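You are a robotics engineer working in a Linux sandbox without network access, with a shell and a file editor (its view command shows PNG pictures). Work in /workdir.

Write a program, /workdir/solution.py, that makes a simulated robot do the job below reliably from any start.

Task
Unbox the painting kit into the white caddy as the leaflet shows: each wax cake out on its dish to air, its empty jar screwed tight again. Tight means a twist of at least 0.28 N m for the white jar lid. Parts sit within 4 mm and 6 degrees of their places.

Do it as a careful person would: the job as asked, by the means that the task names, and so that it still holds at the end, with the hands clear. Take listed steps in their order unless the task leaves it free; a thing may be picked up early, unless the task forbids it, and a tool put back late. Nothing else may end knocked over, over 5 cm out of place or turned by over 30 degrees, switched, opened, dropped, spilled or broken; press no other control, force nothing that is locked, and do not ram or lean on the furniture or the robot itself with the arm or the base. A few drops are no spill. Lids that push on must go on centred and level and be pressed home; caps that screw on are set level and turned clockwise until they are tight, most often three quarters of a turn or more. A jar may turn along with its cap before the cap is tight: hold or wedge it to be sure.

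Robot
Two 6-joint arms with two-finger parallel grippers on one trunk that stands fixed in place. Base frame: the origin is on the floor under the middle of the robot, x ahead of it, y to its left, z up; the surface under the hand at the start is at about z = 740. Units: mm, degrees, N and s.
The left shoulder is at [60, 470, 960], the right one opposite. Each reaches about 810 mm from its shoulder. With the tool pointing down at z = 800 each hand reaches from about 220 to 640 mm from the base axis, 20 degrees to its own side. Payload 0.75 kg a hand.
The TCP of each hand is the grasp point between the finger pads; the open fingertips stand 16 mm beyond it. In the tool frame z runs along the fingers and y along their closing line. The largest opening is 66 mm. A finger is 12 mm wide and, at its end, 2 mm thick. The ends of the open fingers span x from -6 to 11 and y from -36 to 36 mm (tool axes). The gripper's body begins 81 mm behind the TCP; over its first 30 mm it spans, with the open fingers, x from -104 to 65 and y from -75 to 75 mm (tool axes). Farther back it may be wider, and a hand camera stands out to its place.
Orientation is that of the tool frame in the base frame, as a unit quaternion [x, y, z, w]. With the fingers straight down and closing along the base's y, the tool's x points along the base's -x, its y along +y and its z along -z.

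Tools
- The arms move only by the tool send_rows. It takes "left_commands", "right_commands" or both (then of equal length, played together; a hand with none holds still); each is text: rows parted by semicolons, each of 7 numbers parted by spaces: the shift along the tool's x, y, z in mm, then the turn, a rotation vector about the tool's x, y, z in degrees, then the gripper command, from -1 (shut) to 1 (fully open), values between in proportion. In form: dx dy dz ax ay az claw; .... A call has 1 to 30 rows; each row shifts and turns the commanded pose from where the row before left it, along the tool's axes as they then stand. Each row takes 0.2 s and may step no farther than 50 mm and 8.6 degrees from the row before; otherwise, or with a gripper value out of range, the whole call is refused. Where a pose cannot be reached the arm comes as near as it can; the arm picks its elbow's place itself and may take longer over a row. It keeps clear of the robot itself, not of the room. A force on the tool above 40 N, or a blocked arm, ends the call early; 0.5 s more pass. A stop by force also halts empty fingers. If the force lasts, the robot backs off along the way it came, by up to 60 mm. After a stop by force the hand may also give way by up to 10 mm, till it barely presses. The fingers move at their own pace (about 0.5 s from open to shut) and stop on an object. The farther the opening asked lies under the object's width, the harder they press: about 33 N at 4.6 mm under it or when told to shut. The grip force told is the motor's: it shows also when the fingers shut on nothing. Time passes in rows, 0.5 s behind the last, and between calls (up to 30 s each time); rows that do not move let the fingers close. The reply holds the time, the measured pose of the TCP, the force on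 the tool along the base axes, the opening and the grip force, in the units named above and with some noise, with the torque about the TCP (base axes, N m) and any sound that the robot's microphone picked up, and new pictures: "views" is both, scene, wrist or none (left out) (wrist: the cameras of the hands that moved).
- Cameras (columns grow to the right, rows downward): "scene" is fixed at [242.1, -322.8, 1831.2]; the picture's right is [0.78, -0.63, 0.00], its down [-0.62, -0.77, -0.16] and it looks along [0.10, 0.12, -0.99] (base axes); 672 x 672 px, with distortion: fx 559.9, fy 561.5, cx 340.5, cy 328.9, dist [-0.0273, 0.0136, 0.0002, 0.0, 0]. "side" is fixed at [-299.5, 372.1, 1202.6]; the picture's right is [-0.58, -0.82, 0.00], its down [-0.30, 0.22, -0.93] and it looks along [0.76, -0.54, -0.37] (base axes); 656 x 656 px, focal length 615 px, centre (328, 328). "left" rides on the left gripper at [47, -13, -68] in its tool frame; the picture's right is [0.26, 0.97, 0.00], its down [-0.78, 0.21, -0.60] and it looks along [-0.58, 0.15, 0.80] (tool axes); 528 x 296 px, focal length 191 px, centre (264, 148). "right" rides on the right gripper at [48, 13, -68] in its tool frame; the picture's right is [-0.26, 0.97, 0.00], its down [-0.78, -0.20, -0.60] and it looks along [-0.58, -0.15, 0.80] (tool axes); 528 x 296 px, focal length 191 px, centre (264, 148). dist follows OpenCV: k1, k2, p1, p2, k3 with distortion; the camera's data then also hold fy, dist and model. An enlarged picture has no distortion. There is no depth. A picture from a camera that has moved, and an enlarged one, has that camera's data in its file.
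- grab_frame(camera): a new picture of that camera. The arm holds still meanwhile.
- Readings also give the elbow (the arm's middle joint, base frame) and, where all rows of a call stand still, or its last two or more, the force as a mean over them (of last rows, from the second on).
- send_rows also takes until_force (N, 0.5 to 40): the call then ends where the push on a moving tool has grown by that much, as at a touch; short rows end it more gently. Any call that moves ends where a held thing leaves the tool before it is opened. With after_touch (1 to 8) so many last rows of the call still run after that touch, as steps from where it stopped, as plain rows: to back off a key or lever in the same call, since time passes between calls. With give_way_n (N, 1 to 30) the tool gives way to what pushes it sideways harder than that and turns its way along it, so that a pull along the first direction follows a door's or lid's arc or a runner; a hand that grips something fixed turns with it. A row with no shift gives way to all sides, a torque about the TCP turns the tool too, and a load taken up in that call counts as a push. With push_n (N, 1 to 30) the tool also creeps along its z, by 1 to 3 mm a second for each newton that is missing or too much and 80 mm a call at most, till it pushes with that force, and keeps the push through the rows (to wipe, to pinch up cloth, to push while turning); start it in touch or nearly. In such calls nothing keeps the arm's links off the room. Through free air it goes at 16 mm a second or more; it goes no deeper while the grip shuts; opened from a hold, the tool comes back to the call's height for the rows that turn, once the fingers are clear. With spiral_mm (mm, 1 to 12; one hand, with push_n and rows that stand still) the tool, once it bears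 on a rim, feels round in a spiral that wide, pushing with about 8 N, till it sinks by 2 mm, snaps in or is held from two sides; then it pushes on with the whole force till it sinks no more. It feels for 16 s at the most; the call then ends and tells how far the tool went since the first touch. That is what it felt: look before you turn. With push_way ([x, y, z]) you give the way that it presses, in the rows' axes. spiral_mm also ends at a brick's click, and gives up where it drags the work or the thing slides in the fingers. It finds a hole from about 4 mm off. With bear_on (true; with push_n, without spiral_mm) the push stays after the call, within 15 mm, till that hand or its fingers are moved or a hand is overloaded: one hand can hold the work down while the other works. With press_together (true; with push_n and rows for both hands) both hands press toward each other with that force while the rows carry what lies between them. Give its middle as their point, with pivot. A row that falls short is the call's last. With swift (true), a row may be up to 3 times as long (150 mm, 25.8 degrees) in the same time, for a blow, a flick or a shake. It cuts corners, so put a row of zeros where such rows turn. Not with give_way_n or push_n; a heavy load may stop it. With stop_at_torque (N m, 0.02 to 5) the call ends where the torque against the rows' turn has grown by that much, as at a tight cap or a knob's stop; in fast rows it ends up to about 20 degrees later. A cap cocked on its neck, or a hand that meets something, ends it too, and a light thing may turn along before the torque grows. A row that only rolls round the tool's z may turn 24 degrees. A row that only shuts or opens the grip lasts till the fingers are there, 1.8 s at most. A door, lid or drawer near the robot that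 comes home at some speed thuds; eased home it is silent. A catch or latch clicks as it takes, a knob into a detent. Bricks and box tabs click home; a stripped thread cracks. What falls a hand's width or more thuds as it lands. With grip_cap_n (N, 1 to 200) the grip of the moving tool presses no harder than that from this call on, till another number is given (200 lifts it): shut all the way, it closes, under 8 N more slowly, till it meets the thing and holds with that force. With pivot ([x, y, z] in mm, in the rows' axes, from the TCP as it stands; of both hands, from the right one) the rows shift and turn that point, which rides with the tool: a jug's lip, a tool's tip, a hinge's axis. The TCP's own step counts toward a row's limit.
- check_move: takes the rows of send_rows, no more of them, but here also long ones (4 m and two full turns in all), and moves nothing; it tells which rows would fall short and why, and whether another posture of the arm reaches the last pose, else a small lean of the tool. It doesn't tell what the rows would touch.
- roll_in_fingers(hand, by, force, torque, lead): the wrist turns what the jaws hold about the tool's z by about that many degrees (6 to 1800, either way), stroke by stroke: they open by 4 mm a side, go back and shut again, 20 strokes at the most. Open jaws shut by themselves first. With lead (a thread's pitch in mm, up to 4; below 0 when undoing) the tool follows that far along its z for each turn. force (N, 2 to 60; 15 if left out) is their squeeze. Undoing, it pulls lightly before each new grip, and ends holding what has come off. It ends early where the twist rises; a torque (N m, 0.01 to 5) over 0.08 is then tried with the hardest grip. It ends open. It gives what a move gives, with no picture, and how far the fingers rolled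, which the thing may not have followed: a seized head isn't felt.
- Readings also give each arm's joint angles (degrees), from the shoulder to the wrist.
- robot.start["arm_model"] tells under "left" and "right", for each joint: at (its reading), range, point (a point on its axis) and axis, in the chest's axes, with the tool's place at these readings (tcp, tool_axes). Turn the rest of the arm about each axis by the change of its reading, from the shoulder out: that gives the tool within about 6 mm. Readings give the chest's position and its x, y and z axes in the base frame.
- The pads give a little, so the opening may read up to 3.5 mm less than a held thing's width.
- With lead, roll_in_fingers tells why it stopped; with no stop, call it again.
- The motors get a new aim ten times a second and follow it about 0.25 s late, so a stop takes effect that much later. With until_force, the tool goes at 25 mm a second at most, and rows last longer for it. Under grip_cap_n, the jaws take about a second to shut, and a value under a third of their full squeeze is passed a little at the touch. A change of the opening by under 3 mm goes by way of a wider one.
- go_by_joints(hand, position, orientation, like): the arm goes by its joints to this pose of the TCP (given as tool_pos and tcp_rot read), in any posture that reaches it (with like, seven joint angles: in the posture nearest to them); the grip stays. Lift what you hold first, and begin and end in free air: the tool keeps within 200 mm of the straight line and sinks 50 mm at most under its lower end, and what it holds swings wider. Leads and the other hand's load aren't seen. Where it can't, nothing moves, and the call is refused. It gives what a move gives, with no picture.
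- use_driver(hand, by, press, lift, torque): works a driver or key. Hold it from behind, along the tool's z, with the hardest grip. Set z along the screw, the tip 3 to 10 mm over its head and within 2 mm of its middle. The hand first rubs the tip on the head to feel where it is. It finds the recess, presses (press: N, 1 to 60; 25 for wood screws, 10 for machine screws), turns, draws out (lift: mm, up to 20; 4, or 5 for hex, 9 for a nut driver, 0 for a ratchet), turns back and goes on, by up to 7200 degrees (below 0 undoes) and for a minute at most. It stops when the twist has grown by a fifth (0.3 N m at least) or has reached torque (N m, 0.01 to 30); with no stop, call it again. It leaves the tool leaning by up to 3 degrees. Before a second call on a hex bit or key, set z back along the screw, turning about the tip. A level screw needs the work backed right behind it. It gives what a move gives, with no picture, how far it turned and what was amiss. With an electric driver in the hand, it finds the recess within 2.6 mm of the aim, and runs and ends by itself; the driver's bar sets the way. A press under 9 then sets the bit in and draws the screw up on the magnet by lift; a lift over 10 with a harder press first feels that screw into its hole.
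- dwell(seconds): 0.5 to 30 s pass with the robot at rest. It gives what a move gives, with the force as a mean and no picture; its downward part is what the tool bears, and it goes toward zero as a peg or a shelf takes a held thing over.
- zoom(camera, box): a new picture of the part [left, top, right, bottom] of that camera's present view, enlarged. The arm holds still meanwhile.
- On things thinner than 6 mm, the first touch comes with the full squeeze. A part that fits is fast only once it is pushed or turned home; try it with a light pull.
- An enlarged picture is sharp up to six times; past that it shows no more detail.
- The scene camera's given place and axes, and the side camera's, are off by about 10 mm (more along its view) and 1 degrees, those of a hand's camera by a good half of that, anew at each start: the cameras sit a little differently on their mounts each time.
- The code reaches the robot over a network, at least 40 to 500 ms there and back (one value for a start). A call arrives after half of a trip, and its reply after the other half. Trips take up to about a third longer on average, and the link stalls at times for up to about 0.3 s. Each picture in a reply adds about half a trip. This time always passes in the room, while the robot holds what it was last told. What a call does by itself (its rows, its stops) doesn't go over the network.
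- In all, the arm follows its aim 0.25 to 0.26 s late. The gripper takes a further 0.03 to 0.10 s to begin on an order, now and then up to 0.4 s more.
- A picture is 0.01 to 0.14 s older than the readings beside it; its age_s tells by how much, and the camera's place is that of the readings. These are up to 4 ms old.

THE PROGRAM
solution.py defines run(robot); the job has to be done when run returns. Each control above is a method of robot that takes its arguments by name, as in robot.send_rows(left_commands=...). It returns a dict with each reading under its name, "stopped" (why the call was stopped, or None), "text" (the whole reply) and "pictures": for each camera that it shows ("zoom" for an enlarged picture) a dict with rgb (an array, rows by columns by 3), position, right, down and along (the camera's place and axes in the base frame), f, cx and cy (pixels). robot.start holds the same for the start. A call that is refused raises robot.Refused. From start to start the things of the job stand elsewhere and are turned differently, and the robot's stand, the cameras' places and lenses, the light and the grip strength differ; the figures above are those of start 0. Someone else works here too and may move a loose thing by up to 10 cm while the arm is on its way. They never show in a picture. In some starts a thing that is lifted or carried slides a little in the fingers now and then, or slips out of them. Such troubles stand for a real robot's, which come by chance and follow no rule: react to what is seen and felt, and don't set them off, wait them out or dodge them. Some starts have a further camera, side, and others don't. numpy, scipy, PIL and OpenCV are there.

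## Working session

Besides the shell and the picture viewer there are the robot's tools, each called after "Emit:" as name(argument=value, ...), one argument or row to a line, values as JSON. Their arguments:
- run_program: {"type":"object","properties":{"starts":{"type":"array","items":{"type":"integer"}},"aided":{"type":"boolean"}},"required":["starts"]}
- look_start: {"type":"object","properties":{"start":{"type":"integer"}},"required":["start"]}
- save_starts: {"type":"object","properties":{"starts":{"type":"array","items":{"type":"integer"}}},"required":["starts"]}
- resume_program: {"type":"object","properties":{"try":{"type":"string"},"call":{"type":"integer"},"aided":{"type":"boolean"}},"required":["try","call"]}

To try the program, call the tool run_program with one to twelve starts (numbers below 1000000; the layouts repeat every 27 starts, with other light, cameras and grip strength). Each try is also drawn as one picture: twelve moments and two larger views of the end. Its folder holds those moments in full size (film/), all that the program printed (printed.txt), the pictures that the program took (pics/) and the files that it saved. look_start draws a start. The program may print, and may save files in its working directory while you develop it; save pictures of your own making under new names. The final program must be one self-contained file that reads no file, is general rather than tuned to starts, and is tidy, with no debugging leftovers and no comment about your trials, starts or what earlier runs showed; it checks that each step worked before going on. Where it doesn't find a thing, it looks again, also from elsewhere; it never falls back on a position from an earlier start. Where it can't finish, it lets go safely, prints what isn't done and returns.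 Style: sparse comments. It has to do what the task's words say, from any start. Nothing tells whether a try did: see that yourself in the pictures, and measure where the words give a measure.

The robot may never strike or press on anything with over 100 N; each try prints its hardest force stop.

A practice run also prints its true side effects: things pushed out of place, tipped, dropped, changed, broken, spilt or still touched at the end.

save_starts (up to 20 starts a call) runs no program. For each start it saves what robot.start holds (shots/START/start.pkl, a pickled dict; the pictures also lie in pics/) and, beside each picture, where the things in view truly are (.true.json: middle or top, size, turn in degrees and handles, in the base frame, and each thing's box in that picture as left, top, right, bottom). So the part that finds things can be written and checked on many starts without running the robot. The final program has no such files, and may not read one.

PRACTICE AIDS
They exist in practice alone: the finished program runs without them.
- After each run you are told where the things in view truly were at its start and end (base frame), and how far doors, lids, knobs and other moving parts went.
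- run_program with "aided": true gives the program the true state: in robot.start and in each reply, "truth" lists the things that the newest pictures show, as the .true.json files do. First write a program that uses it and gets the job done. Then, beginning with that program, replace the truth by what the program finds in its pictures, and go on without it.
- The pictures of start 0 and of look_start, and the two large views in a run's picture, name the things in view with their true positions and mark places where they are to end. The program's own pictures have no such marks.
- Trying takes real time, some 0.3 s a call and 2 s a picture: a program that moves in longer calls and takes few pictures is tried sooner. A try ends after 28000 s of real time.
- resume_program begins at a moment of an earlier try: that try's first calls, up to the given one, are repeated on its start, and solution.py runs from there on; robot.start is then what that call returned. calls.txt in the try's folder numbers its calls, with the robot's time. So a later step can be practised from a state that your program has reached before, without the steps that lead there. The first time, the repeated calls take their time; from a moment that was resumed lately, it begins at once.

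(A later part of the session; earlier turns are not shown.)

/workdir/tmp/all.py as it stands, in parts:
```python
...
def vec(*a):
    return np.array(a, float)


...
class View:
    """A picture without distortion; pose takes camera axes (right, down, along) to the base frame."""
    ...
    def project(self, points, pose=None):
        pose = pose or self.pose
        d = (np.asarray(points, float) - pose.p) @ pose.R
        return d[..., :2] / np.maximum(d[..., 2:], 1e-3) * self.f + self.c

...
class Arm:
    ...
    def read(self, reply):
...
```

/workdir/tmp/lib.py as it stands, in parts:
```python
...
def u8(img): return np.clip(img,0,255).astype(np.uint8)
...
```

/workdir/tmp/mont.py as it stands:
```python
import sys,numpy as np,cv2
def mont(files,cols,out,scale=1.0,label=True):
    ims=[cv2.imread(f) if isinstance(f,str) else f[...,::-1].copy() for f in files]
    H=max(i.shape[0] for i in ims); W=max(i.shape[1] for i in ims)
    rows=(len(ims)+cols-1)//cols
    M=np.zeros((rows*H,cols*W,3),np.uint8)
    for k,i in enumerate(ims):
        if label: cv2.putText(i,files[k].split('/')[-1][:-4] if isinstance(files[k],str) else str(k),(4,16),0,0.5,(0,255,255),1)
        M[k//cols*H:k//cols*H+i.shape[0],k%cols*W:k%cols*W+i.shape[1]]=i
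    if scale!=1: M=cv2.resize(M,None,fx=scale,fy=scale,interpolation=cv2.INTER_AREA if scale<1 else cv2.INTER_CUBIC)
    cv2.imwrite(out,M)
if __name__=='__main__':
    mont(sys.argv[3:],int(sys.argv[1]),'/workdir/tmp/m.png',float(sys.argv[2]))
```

```bash
cd /workdir && cat src/l_jars.py
```

```text
# ---------------------------------------------------------------- the jars' lids

TIGHT = 0.41
PITCH = 3.0
ON_GLASS = Pose((-PAD_X, 0, -TIP - 3.5))
AXIS_POINT = ON_GLASS.inv().p


class Defeat(Exception):
    """The job cannot be finished."""


class Screwing:
    """One hand holds a jar by its lid, while the other takes the glass from below and turns it."""

    def __init__(self, hands, move):
        self.hands, self.move, self.stock, self.rig = hands, move, hands.stock, hands.rig
        self.jar, self.holder = move.thing, move.arm
        self.turner = next(arm for arm in self.rig.arms.values() if arm is not self.holder)

    def run(self):
        self.hands.make_known(self.turner)
        self.hands.pick(self.move)
        self.holder.grip(0, 200)
        self.holder.held_width = self.holder.width
        try:
            cake = self.cake_inside(self.meet())
            if cake:
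                self.empty(cake)
            self.tighten()
        finally:
            self.withdraw()
        self.jar.tight = True
        if cake:
            self.hands.set_down(self.holder)
        else:
            self.hands.place(self.move)

    def fits(self, arm, q):
        return q is not None and (q > Q_LOW + 8).all() and (q < Q_HIGH - 8).all() and abs(q[4]) > 18 and clear_of_stand(arm.side, q)

    def postures(self):
        """Poses and joint angles at which the hands face each other, their fingers in line and the jar's mouth raised."""
        options = []
        for x, y, turn, spin in itertools.product((-137, -60), (0, 70), (-25, 0, 25), range(0, 360, 15)):
            middle = self.rig.site.poses["caddy"]((x, self.rig.from_base.p[1] + y * self.holder.side, 1010))
            pose = Pose(middle, about_z(90 * self.holder.side + turn) @ about_y(62) @ about_z(spin))
            lid = pose * self.holder.hold.inv()
            for flip in (0, 180):
                glass = aligned(self.jar, pose, ON_GLASS, lid * Pose(R=about_z(flip)))
                stops = (self.holder, lid), (self.turner, glass), (self.turner, glass * Pose(-Z * 80))
                qs = [arm.joints_for(tool, exact=False) for arm, tool in stops]
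                if all(self.fits(arm, q) for (arm, _), q in zip(stops, qs)):
                    options.append((wrist_strain(qs[0]) + wrist_strain(qs[1]), len(options), lid, glass, qs[:2]))
        if not options:
            raise Trouble("the hands cannot meet at the jar")
        return min(options)[2:]

    def glass(self, back=0.0, like=None):
        """The turning hand's pose on the glass, or so far behind it."""
        return aligned(self.jar, self.holder.pose * self.holder.hold, Pose(-Z * back) * ON_GLASS, like or self.turner.pose)

    def meet(self):
        """Brings the hands together, and gives a view of the jar from below."""
        hands, holder, turner = self.hands, self.holder, self.turner
        lid, glass, (q_lid, q_glass) = self.postures()
        hands.travel(holder, holder.joints_for(lid, q_lid))
        hands.check_hold(holder, 0.4)
        turner.opening = 56
        hands.travel(turner, turner.joints_for(self.glass(80, glass), q_glass))
        hands.move(turner, self.glass(30, glass))
        return turner.picture()

    def cake_inside(self, view):
        """The missing cake that shows through the glass, if any."""
        uv = view.project((self.holder.pose * self.holder.hold)(np.mgrid[-9:10:3, -9:10:3, -8:-7].reshape(3, -1).T))
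        shares = {view.sample(uv, view.tint(t)).mean(): t for t in self.stock.things if isinstance(t, Cake) and t.pose is None}
        return shares[max(shares)] if shares and max(shares) > 0.35 else None

    def take_glass(self, force):
        turner = self.turner
        if turner.opening > 0:
            if norm(self.glass().p - turner.pose.p) > 12:
                turner.settle(self.glass(22), (1.5, 2.0, 2.0), AXIS_POINT, 3)
                self.hands.move(turner, self.glass(), 5)
            turner.settle(self.glass(), (1.1, 1.2, 1.5), AXIS_POINT, 4)
        turner.grip(0, force)
        if not 34.5 < turner.width < 40.5 or not self.hands.still_holds(self.holder):
            raise Trouble("the second hand missed the jar")

    def twist(self):
        return -self.turner.torque @ self.turner.told.R[:, 2]

    def roll(self, by, step, pitch=0.0, press=0.0, **options):
        """Turns the hand about the jar's axis; tells whether it went all the way."""
        turner, path, q = self.turner, [], self.turner.q
        start = turner.pose * ON_GLASS.inv()
        for turn in np.linspace(0, by, int(abs(by) / step) + 2)[1:]:
            q = turner.joints_for(start * Pose(Z * (press + pitch * turn / 360), about_z(turn)) * ON_GLASS, q)
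            path.append(q)
        return turner.follow(path, False, **options)

    def room(self, way):
        """How many degrees the turning hand can still roll this way."""
        return 162 + way * self.turner.side * self.turner.q[5]

    def regrip(self, way, force):
        """Lets go of the glass, rolls back as far as the wrist goes, and takes hold again."""
        self.turner.grip(48)
        self.roll(-way * self.room(-way), 7.5)
        self.take_glass(force)

    def strain(self):
        """Twists in small steps; tells whether the twist reached its mark before the glass had turned much."""
        turner, first, readings = self.turner, self.turner.q[5], [0.0]
        while abs(turner.q[5] - first) < 14 and len(readings) < 30:
            step = 0.0 if readings[-1] > TIGHT else float(np.clip(8 * (TIGHT - readings[-1]), 0.7, 2.0))
            self.rig.send(turner.rows([turner.aim - np.eye(6)[5] * turner.side * step]), [turner])
            readings.append(self.twist())
            if min(readings[-2:]) > TIGHT - 0.04 and np.mean(readings[-2:]) > TIGHT:
                return turner.width > 34.5
        return False

    def tighten(self):
        for _ in range(9):
            if self.room(1) < 30:
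                self.regrip(1, 200)
            else:
                self.take_glass(200)
            if self.strain():
                return
            if self.twist() < 0.2:
                self.turner.grip(0, 12)
                self.roll(self.room(1), 4, PITCH, stop_at_torque=0.15)
            self.turner.grip(48)
        raise Trouble("the lid does not get tight")

    def gap(self):
        """How far the glass has been drawn from the lid."""
        return -((self.holder.pose * self.holder.hold).inv() * self.turner.pose)(AXIS_POINT)[2]

    def comes_off(self):
        """Pulls lightly at the glass; if the thread holds, the hand goes back."""
        turner, before, pose = self.turner, self.gap(), self.turner.pose
        turner.move(pose * Pose(-Z * 12), 3, free=False)
        if self.gap() > before + 6:
            return True
        turner.move(pose, 3, free=False)
        return False

    def unscrew(self):
        """Takes the glass off the lid; gives both arms' joint angles as they were when it came off."""
        turner = self.turner
        self.roll(self.room(1), 7.5)
        self.take_glass(200)
        for _ in range(5):
            self.roll(-20, 2.0)
            self.roll(-self.room(-1), 7, PITCH)
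            if turner.width < 34.5:
                raise Trouble("the jar does not open")
            joints = self.holder.q, turner.q
            if self.comes_off():
                return joints
            self.regrip(-1, 200)
        raise Trouble("the jar does not open")

    def pouring(self, spot, turn, spin, obstacles):
        """The cost and the joint angles of tipping the glass over a spot, as low as the hand allows."""
        turner, path, heights = self.turner, [self.turner.q], []
        shape = np.vstack([hand_shape(turner.side, 38)[0][::4], ON_GLASS.inv()(cylinder(20, -15, 13).skin(10))])
        way = about_z(heading(spot - self.rig.from_base(shoulder(turner.side))) + turn)
        for pitch in np.linspace(80, 145, 12):
            R = way @ about_y(pitch) @ about_z(spin)
            tool = Pose(spot - R @ (AXIS_POINT + Z * 12), R)
            points = tool(shape)
            height = spot[2] + 9 - points[:, 2].min()
            while obstacles.distance(points + Z * height).min() < 8:
                height += 5
            q = turner.joints_for(tool.shifted(Z * height), path[-1] * (1, 1, 1, 1, 1, bool(heights)), False)
            if not self.fits(turner, q):
                return NEVER, None
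            path.append(q)
            heights.append(height)
        if min(turner.true_pose(q).R[2, 2] for q in np.linspace(*path[:2], 9)) < 0.12:
            return NEVER, None
        return np.mean(heights[4:]) / 6 + np.mean([wrist_strain(q) for q in path]), path[1:]

    def way_to_pour(self):
        planner, cake = self.stock.planner, self.stock.things[0]
        obstacles = planner.obstacles(self.jar)
        spots = planner.free_spots(cake, obstacles, 0, True, 22)
        ways = [self.pouring(s.p - Z * cake.half, turn, spin, obstacles.near(s.p, 300))
                for s in spots for turn in (-50, -25, 25, 50) for spin in (0, 90, -90)]
        cost, path = min(ways, key=lambda w: w[0], default=(NEVER, None))
        if cost == NEVER:
            raise Trouble("there is no room to empty the jar")
        return path

    def pour(self, path):
        self.hands.travel(self.turner, path[0])
        self.turner.follow([q for a, b in zip(path, path[1:]) for q in np.linspace(a, b, 3)[1:]] + path[-1:] * 5, False)

    def empty(self, cake):
        """Opens the jar, tips the cake out at a free spot, and sets the glass back on its lid."""
        hands, holder, turner = self.hands, self.holder, self.turner
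        path = self.way_to_pour()
        q_lid, q_glass = self.unscrew()
        axis, self.jar.pose = turner.pose.R[:, 2], None
        try:
            hands.move(turner, turner.pose.shifted(-35 * axis), 6)
            hands.move(holder, holder.pose.shifted(60 * axis))
            hands.travel(holder, parked(holder))
            for _ in range(2):
                if cake.pose is None:
                    self.pour(path)
                    hands.rise(turner, 70)
                    hands.travel(turner, parked(turner))
                    self.stock.survey()
        except Trouble as trouble:
            hands.report(trouble)
        for shift in np.array([(0, 0), (0, 0), (1.5, 0), (-1.5, 0), (0, 1.5), (0, -1.5)]):
            try:
                return self.close(q_lid, q_glass, shift)
            except Trouble as trouble:
                hands.report(trouble)
        self.abandon()

    def close(self, q_lid, q_glass, shift):
        """Sets the glass on its lid, and turns it till the thread holds."""
        hands, holder, turner = self.hands, self.holder, self.turner
        if norm(holder.q - q_lid) > 10:
            hands.travel(holder, q_lid)
        holder.settle(holder.true_pose(q_lid), (0.8, 1.5, 1.0), holder.hold.p)
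        seat = holder.pose * holder.true_pose(q_lid).inv() * turner.true_pose(q_glass) * Pose((*shift, 0))
        if norm(turner.q[:5] - q_glass[:5]) > 15:
            hands.travel(turner, turner.joints_for(seat * Pose(-Z * 70), q_glass))
        hands.move(turner, seat * Pose(-Z * 12), 6)
        turner.settle(seat * Pose(-Z * 12), (0.7, 0.7, 1.0), AXIS_POINT)
        turner.move(seat * Pose(Z * 3), 2, free=False)
        self.roll(self.room(1), 5, PITCH, 4.0, stop_at_torque=0.25)
        if self.comes_off():
            self.roll(-self.room(-1), 7.5)
            raise Trouble("the lid's thread did not catch")

    def abandon(self):
        """Lays the glass down, and leaves the other hand to do the same with the lid."""
        hands, holder, turner = self.hands, self.holder, self.turner
        holder.hold = holder.hold * Pose(Z * 19)
        hands.move(turner, turner.pose * Pose(-Z * 35), 6)
        hands.travel(holder, parked(holder))
        self.pour(self.way_to_pour())
        turner.grip(56)
        raise Defeat("the jar cannot be closed again")

    def withdraw(self):
        turner = self.turner
        if norm(turner.q - parked(turner)) > 10:
            turner.grip(56)
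            self.hands.move(turner, turner.pose * Pose(-Z * 75))
            self.hands.travel(turner, parked(turner))


def wrist_strain(q):
    return norm(q[3:] / (60, 70, 110)) ** 2
```

```bash
cd /workdir && grep -h "^TRANSFER\|  ease\|=>\|^TROUBLE" runs/022_start32/out.txt | sed 's/ q \[.*//' | cut -c1-420 | tail -42
```

```text
  => down [1.02 0.04 0.15]
TRANSFER 209 t 358.0 real 573 lilac tray right 0 0 [-137.07   31.02  756.96] -> [ -1. -62. 768.] final 0+0
  ease True (4.7, 0.5) (-0.2 0.3 11.0 F0) (-0.9 -0.3 9.3 F2) (-1.3 -1.0 4.3 F1) (-0.4 -0.2 3.5 F1) (1.0 0.3 2.7 F1) (-1.0 -0.2 -0.4 F2)
  => placed [1.47 0.07 0.05]
TRANSFER 233 t 393.9 real 615 pink tube right 46 46 [  96.93 -305.92  780.  ] -> [ 65. 105. 803.] final 0+1
  ease False (24.7, 0.45) (-0.3 -0.2 31.7 F0) (-0.7 -0.7 27.7 F2) (-0.7 1.0 27.4 F1) (0.0 0.1 27.3 F0) (0.3 0.4 26.4 F1) (0.3 -1.4 23.4 F3) (1.0 -0.5 23.8 F2) (0.9 0.7 23.7 F5) (0.8 0.6 23.8 F3) (0.8 0.7 23.7 F4) (0.8 0.7 23.7 F5) (0.9 0.7 23.6 F6) (0.4 0.5 23.4 F6)
  ease False (24.7, 0.45) (-1.5 0.7 32.4 F0) (0.3 0.3 32.1 F2) (0.4 -0.8 28.6 F1) (0.8 -1.0 25.8 F1) (-0.4 0.4 25.6 F1) (-0.5 0.2 24.3 F1) (-0.2 0.5 23.9 F2) (1.3 1.9 23.7 F6) (1.3 1.7 23.7 F5) (1.1 1.6 23.5 F6) (-0.1 0.7 23.5 F6) (-0.3 0.5 23.3 F5)
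  ease False (24.7, 0.45) (0.2 0.4 31.3 F0) (0.5 -1.8 26.7 F2) (0.0 -0.9 25.8 F0) (-0.1 -0.8 24.4 F1) (0.0 -0.5 23.4 F2) (0.4 0.2 23.5 F3) (1.1 1.5 23.6 F4) (1.1 1.5 23.6 F3) (1.5 1.7 23.5 F6) (1.4 1.4 23.5 F5) (0.4 0.7 23.5 F5) (-1.4 -0.8 23.1 F6)
  ease False (24.7, 0.45) (0.0 0.7 32.1 F0) (1.0 -0.5 28.1 F1) (0.9 -0.1 28.4 F1) (0.2 -0.0 26.1 F1) (-0.3 -0.1 24.5 F2) (0.7 0.3 24.8 F2) (0.8 0.5 25.2 F2) (0.8 0.6 25.2 F2) (0.8 0.6 25.1 F3) (1.0 0.8 25.1 F4) (-0.1 -1.2 24.8 F4) (2.1 1.7 29.0 F1)
  ease False (24.7, 0.45) (1.7 1.0 29.3 F0) (0.7 1.2 27.1 F2) (0.4 -0.0 24.3 F6) (1.2 0.9 24.2 F7) (1.2 1.0 24.2 F6) (1.0 0.4 24.2 F5) (0.8 0.3 24.2 F5) (0.7 0.2 24.2 F6) (0.6 0.1 24.1 F5) (0.2 -0.1 23.9 F5)
  ease False (24.7, 0.45) (4.1 2.3 31.0 F0) (4.1 3.2 32.5 F0) (2.4 0.9 32.7 F0) (-0.0 0.6 32.3 F0) (-0.5 1.0 32.6 F1) (0.1 -0.3 32.0 F0) (-0.0 -0.5 31.7 F0) (-0.3 0.1 30.2 F1) (0.1 -0.6 29.4 F-0) (0.6 -0.4 29.3 F1) (0.3 1.1 27.9 F-0) (1.4 1.2 28.8 F1)
TROUBLE 331 Trouble the pink tube does not go into its place
  ease True (-0.3, 2.0) (2.1 1.3 6.7 F0) (2.8 0.9 4.4 F1) (1.1 -0.5 1.9 F1) (0.5 -0.4 -0.1 F0)
TRANSFER 351 t 520.9 real 805 pink tube right 46 46 [-134.64 -122.08  775.9 ] -> [ 65. 105. 803.] final 0+1
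  ease True (24.7, 0.45) (-1.2 -0.9 29.8 F0) (-0.8 0.5 27.7 F1) (-0.6 0.5 26.9 F2) (0.2 1.3 27.9 F-0) (1.1 0.5 27.2 F1) (1.0 -0.8 25.3 F1) (-0.8 -0.4 24.1 F1) (-0.4 1.3 24.8 F1) (0.0 1.5 24.7 F0) (-0.4 -1.3 20.8 F1) (-0.1 -1.1 17.1 F1) (1.0 0.3 15.8 F1) (0.4 -0.2 11.9 F1) (0.7 0.4 11.0 F2) (0.1 0.3 9.3 F1) (-0.1 0.3 7.3 F1) (-0.5 -0.6 3.9 F1) (0.6 0.6 2.1 F2)
  => placed [0.54 0.01 0.04]
TRANSFER 383 t 563.2 real 873 blue tube right 30 28 [ 169.39 -307.59  752.5 ] -> [-137.  -120.   761.5]  1+0
  ease True (-0.3, 2.0) (0.3 -0.4 6.0 F0) (0.6 0.0 3.8 F1) (0.5 -0.0 1.8 F2) (0.6 -0.2 -0.1 F3)
  => down [ 1.07  0.05 90.03]
TRANSFER 404 t 616.2 real 921 blue tube right 50 -40 [-137.47 -120.96  761.45] -> [  65. -105.  803.] final 0+6
  ease False (24.7, 0.45) (-2.1 -1.7 25.5 F0) (-0.6 1.0 23.7 F1) (-0.0 1.6 23.8 F3) (0.1 1.5 23.7 F4) (0.2 1.4 23.7 F5) (0.3 1.3 23.5 F8) (0.3 1.1 23.3 F8) (0.3 1.0 23.3 F8) (0.3 0.9 23.4 F9)
  ease False (24.7, 0.45) (-2.5 0.0 28.7 F0) (-0.9 -0.3 25.8 F1) (-0.7 -0.3 25.7 F1) (0.7 0.2 24.3 F2) (2.5 0.6 24.0 F1) (2.1 -1.0 21.7 F1) (1.9 -0.5 19.4 F2) (1.9 -1.0 17.7 F2) (1.9 -1.0 16.9 F1) (0.8 -1.3 15.8 F2) (0.6 -1.1 14.1 F1) (0.5 -1.0 14.0 F2) (0.6 -0.3 12.3 F1) (0.8 -0.2 12.1 F2) (0.4 0.0 11.4 F2) (0.4 0.1 11.3 F3) (0.3 -0.0 10.6 F2) (0.3 0.1 10.3 F3) (0.3 0.1 9.5 F3) (0.3 0.1 9.3 F2) (0.3 0.4 9.1 F2)
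  => placed [0.77 0.13 0.11]
TRANSFER 457 t 674.7 real 995 pink pen right -24 68 [ -42.98 -227.88  777.4 ] -> [ 65.  52. 817.] final 3+2
TROUBLE 469 Trouble the caddy is not where it was
TROUBLE 469 Trouble there is no room to set the pink pen down
TROUBLE 469 Trouble there is no room to set the pink pen down
TROUBLE 469 Trouble there is no room to set the pink pen down
TRANSFER 484 t 719.3 real 1065 pink pen right 44 45 [ 55.11  67.52 816.93] -> [ 54.71  66.65 817.  ] final 0+0
TROUBLE 486 Replan the pink pen is in its place already
TRANSFER 486 t 730.9 real 1073 blue pen right -29 68 [ -43.04 -337.94  777.4 ] -> [ 60.88 -37.16 817.  ] final 5+2
TROUBLE 497 Trouble the caddy is not where it was
TROUBLE 497 Trouble there is no room to set the blue pen down
TROUBLE 497 Trouble there is no room to set the blue pen down
TROUBLE 497 Trouble there is no room to set the blue pen down
TRANSFER 510 t 771.8 real 1136 blue pen right 45 45 [ 60.47 -37.23 816.87] -> [ 60.88 -37.16 817.  ] final 0+0
TROUBLE 513 Trouble the blue pen is not to be seen
TRANSFER 525 t 795.2 real 1170 blue pen right 45 45 [ 60.45 -37.24 816.87] -> [ 60.88 -37.16 817.  ] final 0+0
TROUBLE 528 Replan the blue pen is in its place already
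TRANSFER 528 t 806.3 real 1181 tweezers right -45 45 [ -42.75 -282.43  773.5 ] -> [ 57.79  14.74 817.  ] final 8+0
  ease True (43.7, 0.5) (-0.7 -1.3 49.0 F0) (-0.3 -1.2 45.0 F1) (-0.1 -0.9 44.3 F2) (-0.5 -0.7 43.3 F1) (-0.2 -0.6 42.2 F2) (-1.1 -0.1 37.3 F1) (-0.1 2.8 35.4 F2) (0.2 -0.2 31.6 F1) (0.6 -0.4 30.8 F2) (0.3 -0.8 28.6 F1) (-0.9 -1.4 24.0 F2) (0.1 -0.7 21.0 F1) (0.6 1.8 19.5 F2) (-1.1 -1.4 14.4 F2) (-0.9 -1.0 9.7 F2) (-1.0 -1.0 5.7 F2) (-1.0 -1.2 0.1 F1)
  => placed [0.57 0.01 0.11]
```

```bash
cd /workdir && cat tmp/t12.py tmp/rv.py; cat tmp/lib.py | head -80
```

```text
exec(open('/workdir/tmp/lib.py').read())
L=pickle.load(open('runs/022_start29/log.pkl','rb'))
n='right'
for k in list(range(740,760))+list(range(567,584)):
    e,b=L[k],L[k-1]
    if e['c']!='send_rows': continue
    da=e['aim'][n]-b['aim'][n]; dq=e['q'][n]-b['q'][n]
    st=chain(-1,e['aim'][n])[0].minus(chain(-1,b['aim'][n])[0])
    print(k+1,'cmd %.1f/%.2f'%(norm(st[:3]),norm(st[3:])),'daim',da,'dq',dq,'lead',e['aim'][n]-e['q'][n],'Fz',e['r']['right_ft_force'][2])
# replay helpers: log(d), view_at(L,n) -> (view, inv)
exec(open('/workdir/tmp/lib.py').read())
class Fake:
    def __init__(s): s.start=pickle.load(open('/workdir/shots/0/start.pkl','rb'))
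def log(d): return pickle.load(open(glob.glob('/workdir/runs/'+d+'*')[0]+'/log.pkl','rb'))
def view_at(L,n):
    e=L[n-1]; v=View(list(e['r']['pictures'].values())[0],e['gain']); v.pose=Pose(*e['cam']); v.tool=Pose(*e['tool']); v.hidden=finger_mask(v,v.tool,e['width'])
    rig=Rig(Fake()); inv=Inventory(rig)
    for t,(p,l) in zip(inv.things,e['things']): t.pose=p and Pose(*p); t.level=l
    for k,p in e['site'].items(): rig.site.poses[k]=Pose(*p)
    return v,inv,e
def overlay(L,n,k=2,site=False):
    v,inv,e=view_at(L,n); im=draw(v,np.zeros((0,3)),k=k)
    for i,p in e.get('sights',[]):
        p=Pose(*p); th=inv.things[i]; draw(v,th.outline(p.inv()(v.pose.p)).moved(p),k=k,im=im)
    if site: ed=inv.rig.site.edges(v); draw(v,ed,k=k,im=im,ok=np.zeros(len(ed),bool))
    cv2.putText(im,str(n),(5,20),0,0.7,(255,255,0),2)
    return im
if __name__=='__main__' and len(sys.argv)>2 and sys.argv[0].endswith('rv.py'):
    ims=[]
    for a in sys.argv[1:]:
        if 'start' in a: L=log(a)
        else: ims.append(overlay(L,int(a.rstrip('s')),1.5 if len(sys.argv)<7 else 1,a.endswith('s')))
    mont(ims,2 if len(ims)<5 else 3,'/workdir/tmp/m.png')
import glob,pickle
src=''.join(open(f).read() for f in sorted(glob.glob('/workdir/src/[a-y]_*.py')))
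exec(compile(src,'/workdir/tmp/all.py','exec'),globals())
open('/workdir/tmp/all.py','w').write(src)
import sys; sys.path.insert(0,'/workdir/tmp')
from mont import mont
np.set_printoptions(suppress=True,linewidth=200,precision=2)
def draw(v,e,pose=None,ok=None,k=1,im=None):
    if im is None:
        im=np.clip(v.img,0,255).astype(np.uint8); im=cv2.resize(im,None,fx=k,fy=k,interpolation=cv2.INTER_CUBIC)
    uv=(v.project(e.p if hasattr(e,'p') else e,pose)+0.5)*k-0.5
    for i,u in enumerate(uv):
        if np.abs(u).max()<5000: cv2.circle(im,tuple(int(round(a*16)) for a in u),14,(0,255,0) if ok is None or ok[i] else (255,0,0),-1,cv2.LINE_AA,4)
    return im
def caddy_of(s):
    from truth import truth
    C=np.array([t for t in truth(s%27) if 'tweez' in t['name']][0]['centre'])+[43,282,0]; C=np.round((C-[20,-5,0])/50)*50+[20,-5,0]; C[2]=0
    return C
def mosaic_of(d):
    K=pickle.load(open(d+'/keep.pkl','rb')); R=K['pose'][1]
    v=View(dict(rgb=K['img'],f=K['f'],cx=K['c'][0]+.5,cy=K['c'][1]+.5,position=K['pose'][0],right=R[:,0],down=R[:,1],along=R[:,2])); v.hidden=K['hidden'].astype(np.float32)
    return v
def u8(img): return np.clip(img,0,255).astype(np.uint8)
def show(im,name='m'): cv2.imwrite(f'/workdir/tmp/{name}.png',np.ascontiguousarray(u8(im)[...,::-1]))
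```

```bash
cd /workdir && cat > tmp/t14.py <<'E'
exec(open('/workdir/tmp/rv.py').read().split("if __name__")[0])
def surveys(d):
    K=pickle.load(open(glob.glob('/workdir/runs/'+d+'*')[0]+'/keep.pkl','rb'))
    for n in range(len([k for k in K if k.startswith('survey')])):
        k=K[f'survey{n}']; R=k['pose'][1]; img=cv2.imdecode(k['img'],1)
        v=View(dict(rgb=img,f=k['f'],cx=k['c'][0]+.5,cy=k['c'][1]+.5,position=k['pose'][0],right=R[:,0],down=R[:,1],along=R[:,2]))
        v.hidden=np.unpackbits(k['hidden'])[:img.shape[0]*img.shape[1]].reshape(img.shape[:2]).astype(np.float32)
        yield v,k
if __name__=='__main__' and sys.argv[0].endswith('t14.py'):
    ims=[]
    for d in sys.argv[1:]:
        v,k=list(surveys(d))[-1]
        a=v.project(vec(125,160,790)).astype(int); b=v.project(vec(-110,-160,790)).astype(int)
        ims.append(cv2.resize(u8(v.img[a[1]:b[1],a[0]:b[0]]),(750,550),interpolation=cv2.INTER_CUBIC))
    mont(ims,2,'/workdir/tmp/m.png')
E
python3 tmp/t14.py 022_start27 022_start29 022_start30 022_start32; for s in 27 29 30 32; do grep -A11 "^SURVEY" runs/022_start$s/out.txt | tail -12 | cut -c1-130 | tail -6; done
```

```text
     lilac tray [ -2.26  62.   768.03] tilt 0.1 err [-0.26  1.    0.03] true tilt 0 yaw 90.0 placed
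     pink tube [ 64.32 104.82 802.91] tilt 0.3 err [-0.68 -1.18 -0.09] true tilt 0 yaw -71.0 placed
     blue tube [  64.69 -105.69  802.98] tilt 0.0 err [-0.31 -0.69 -0.02] true tilt 0 yaw 148.0 placed
     pink pen [169.69   5.94 745.72] tilt 90.6 err [-0.31 -0.06 -0.28] true tilt 91 yaw -166.0 
     blue pen [ 65.65 -51.99 817.03] tilt 0.3 err [-0.35  0.01  0.03] true tilt 0 yaw -75.0 placed
     tweezers [ 64.74  -0.27 817.01] tilt 0.1 err [-0.26 -0.27  0.01] true tilt 0 yaw -89.0 placed
     lilac tray [ -2.42 -61.24 768.28] tilt 0.2 err [-0.42 -0.24  0.28] true tilt 0 yaw 90.0 placed
     pink tube [ 65.15 104.65 802.9 ] tilt 0.1 err [ 0.15 -0.35 -0.1 ] true tilt 0 yaw 121.0 placed
     blue tube [  64.34 -105.43  802.95] tilt 0.0 err [ 0.34 -0.43 -0.05] true tilt 0 yaw -105.0 placed
     pink pen None 
     blue pen None 
     tweezers [ 65.04   0.35 816.98] tilt 0.0 err [ 0.04 -0.65 -0.02] true tilt 1 yaw -90.0 placed
     lilac tray [ -1.41 -63.04 768.01] tilt 0.0 err [-0.41 -0.04  0.01] true tilt 0 yaw 90.0 placed
     pink tube [ 64.48 104.36 802.49] tilt 0.1 err [ 0.48  0.36 -0.51] true tilt 0 yaw 59.0 
     blue tube [  64.42 -104.71  802.99] tilt 0.0 err [ 0.42  0.29 -0.01] true tilt 0 yaw -97.0 placed
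     pink pen [ 66.66  53.03 817.46] tilt 1.4 err [0.66 1.03 0.46] true tilt 2 yaw -110.0 placed
     blue pen [ 66.7  -52.19 817.5 ] tilt 1.7 err [ 0.7  -0.19  0.5 ] true tilt 2 yaw -133.0 
     tweezers [ 64.91   0.72 816.96] tilt 0.1 err [-0.09 -0.28 -0.04] true tilt 0 yaw -90.0 placed
     lilac tray [ -5.86 -51.37 768.07] tilt 0.0 err [ 0.14 -0.37  0.07] true tilt 0 yaw 93.0 placed
     pink tube [ 51.62 120.1  803.01] tilt 0.0 err [-0.38  0.1   0.01] true tilt 0 yaw -36.0 placed
     blue tube [ 63.33 -89.72 802.87] tilt 0.1 err [ 0.33  0.28 -0.13] true tilt 0 yaw 75.0 placed
     pink pen [ 53.85  68.32 816.95] tilt 1.3 err [-0.15  0.32 -0.05] true tilt 2 yaw -81.0 placed
     blue pen [ 61.33 -36.98 816.87] tilt 0.2 err [ 1.33  0.02 -0.13] true tilt 0 yaw -129.0 placed
     tweezers [ 57.49  14.28 817.01] tilt 0.1 err [0.49 0.28 0.01] true tilt 0 yaw -87.0 placed
```

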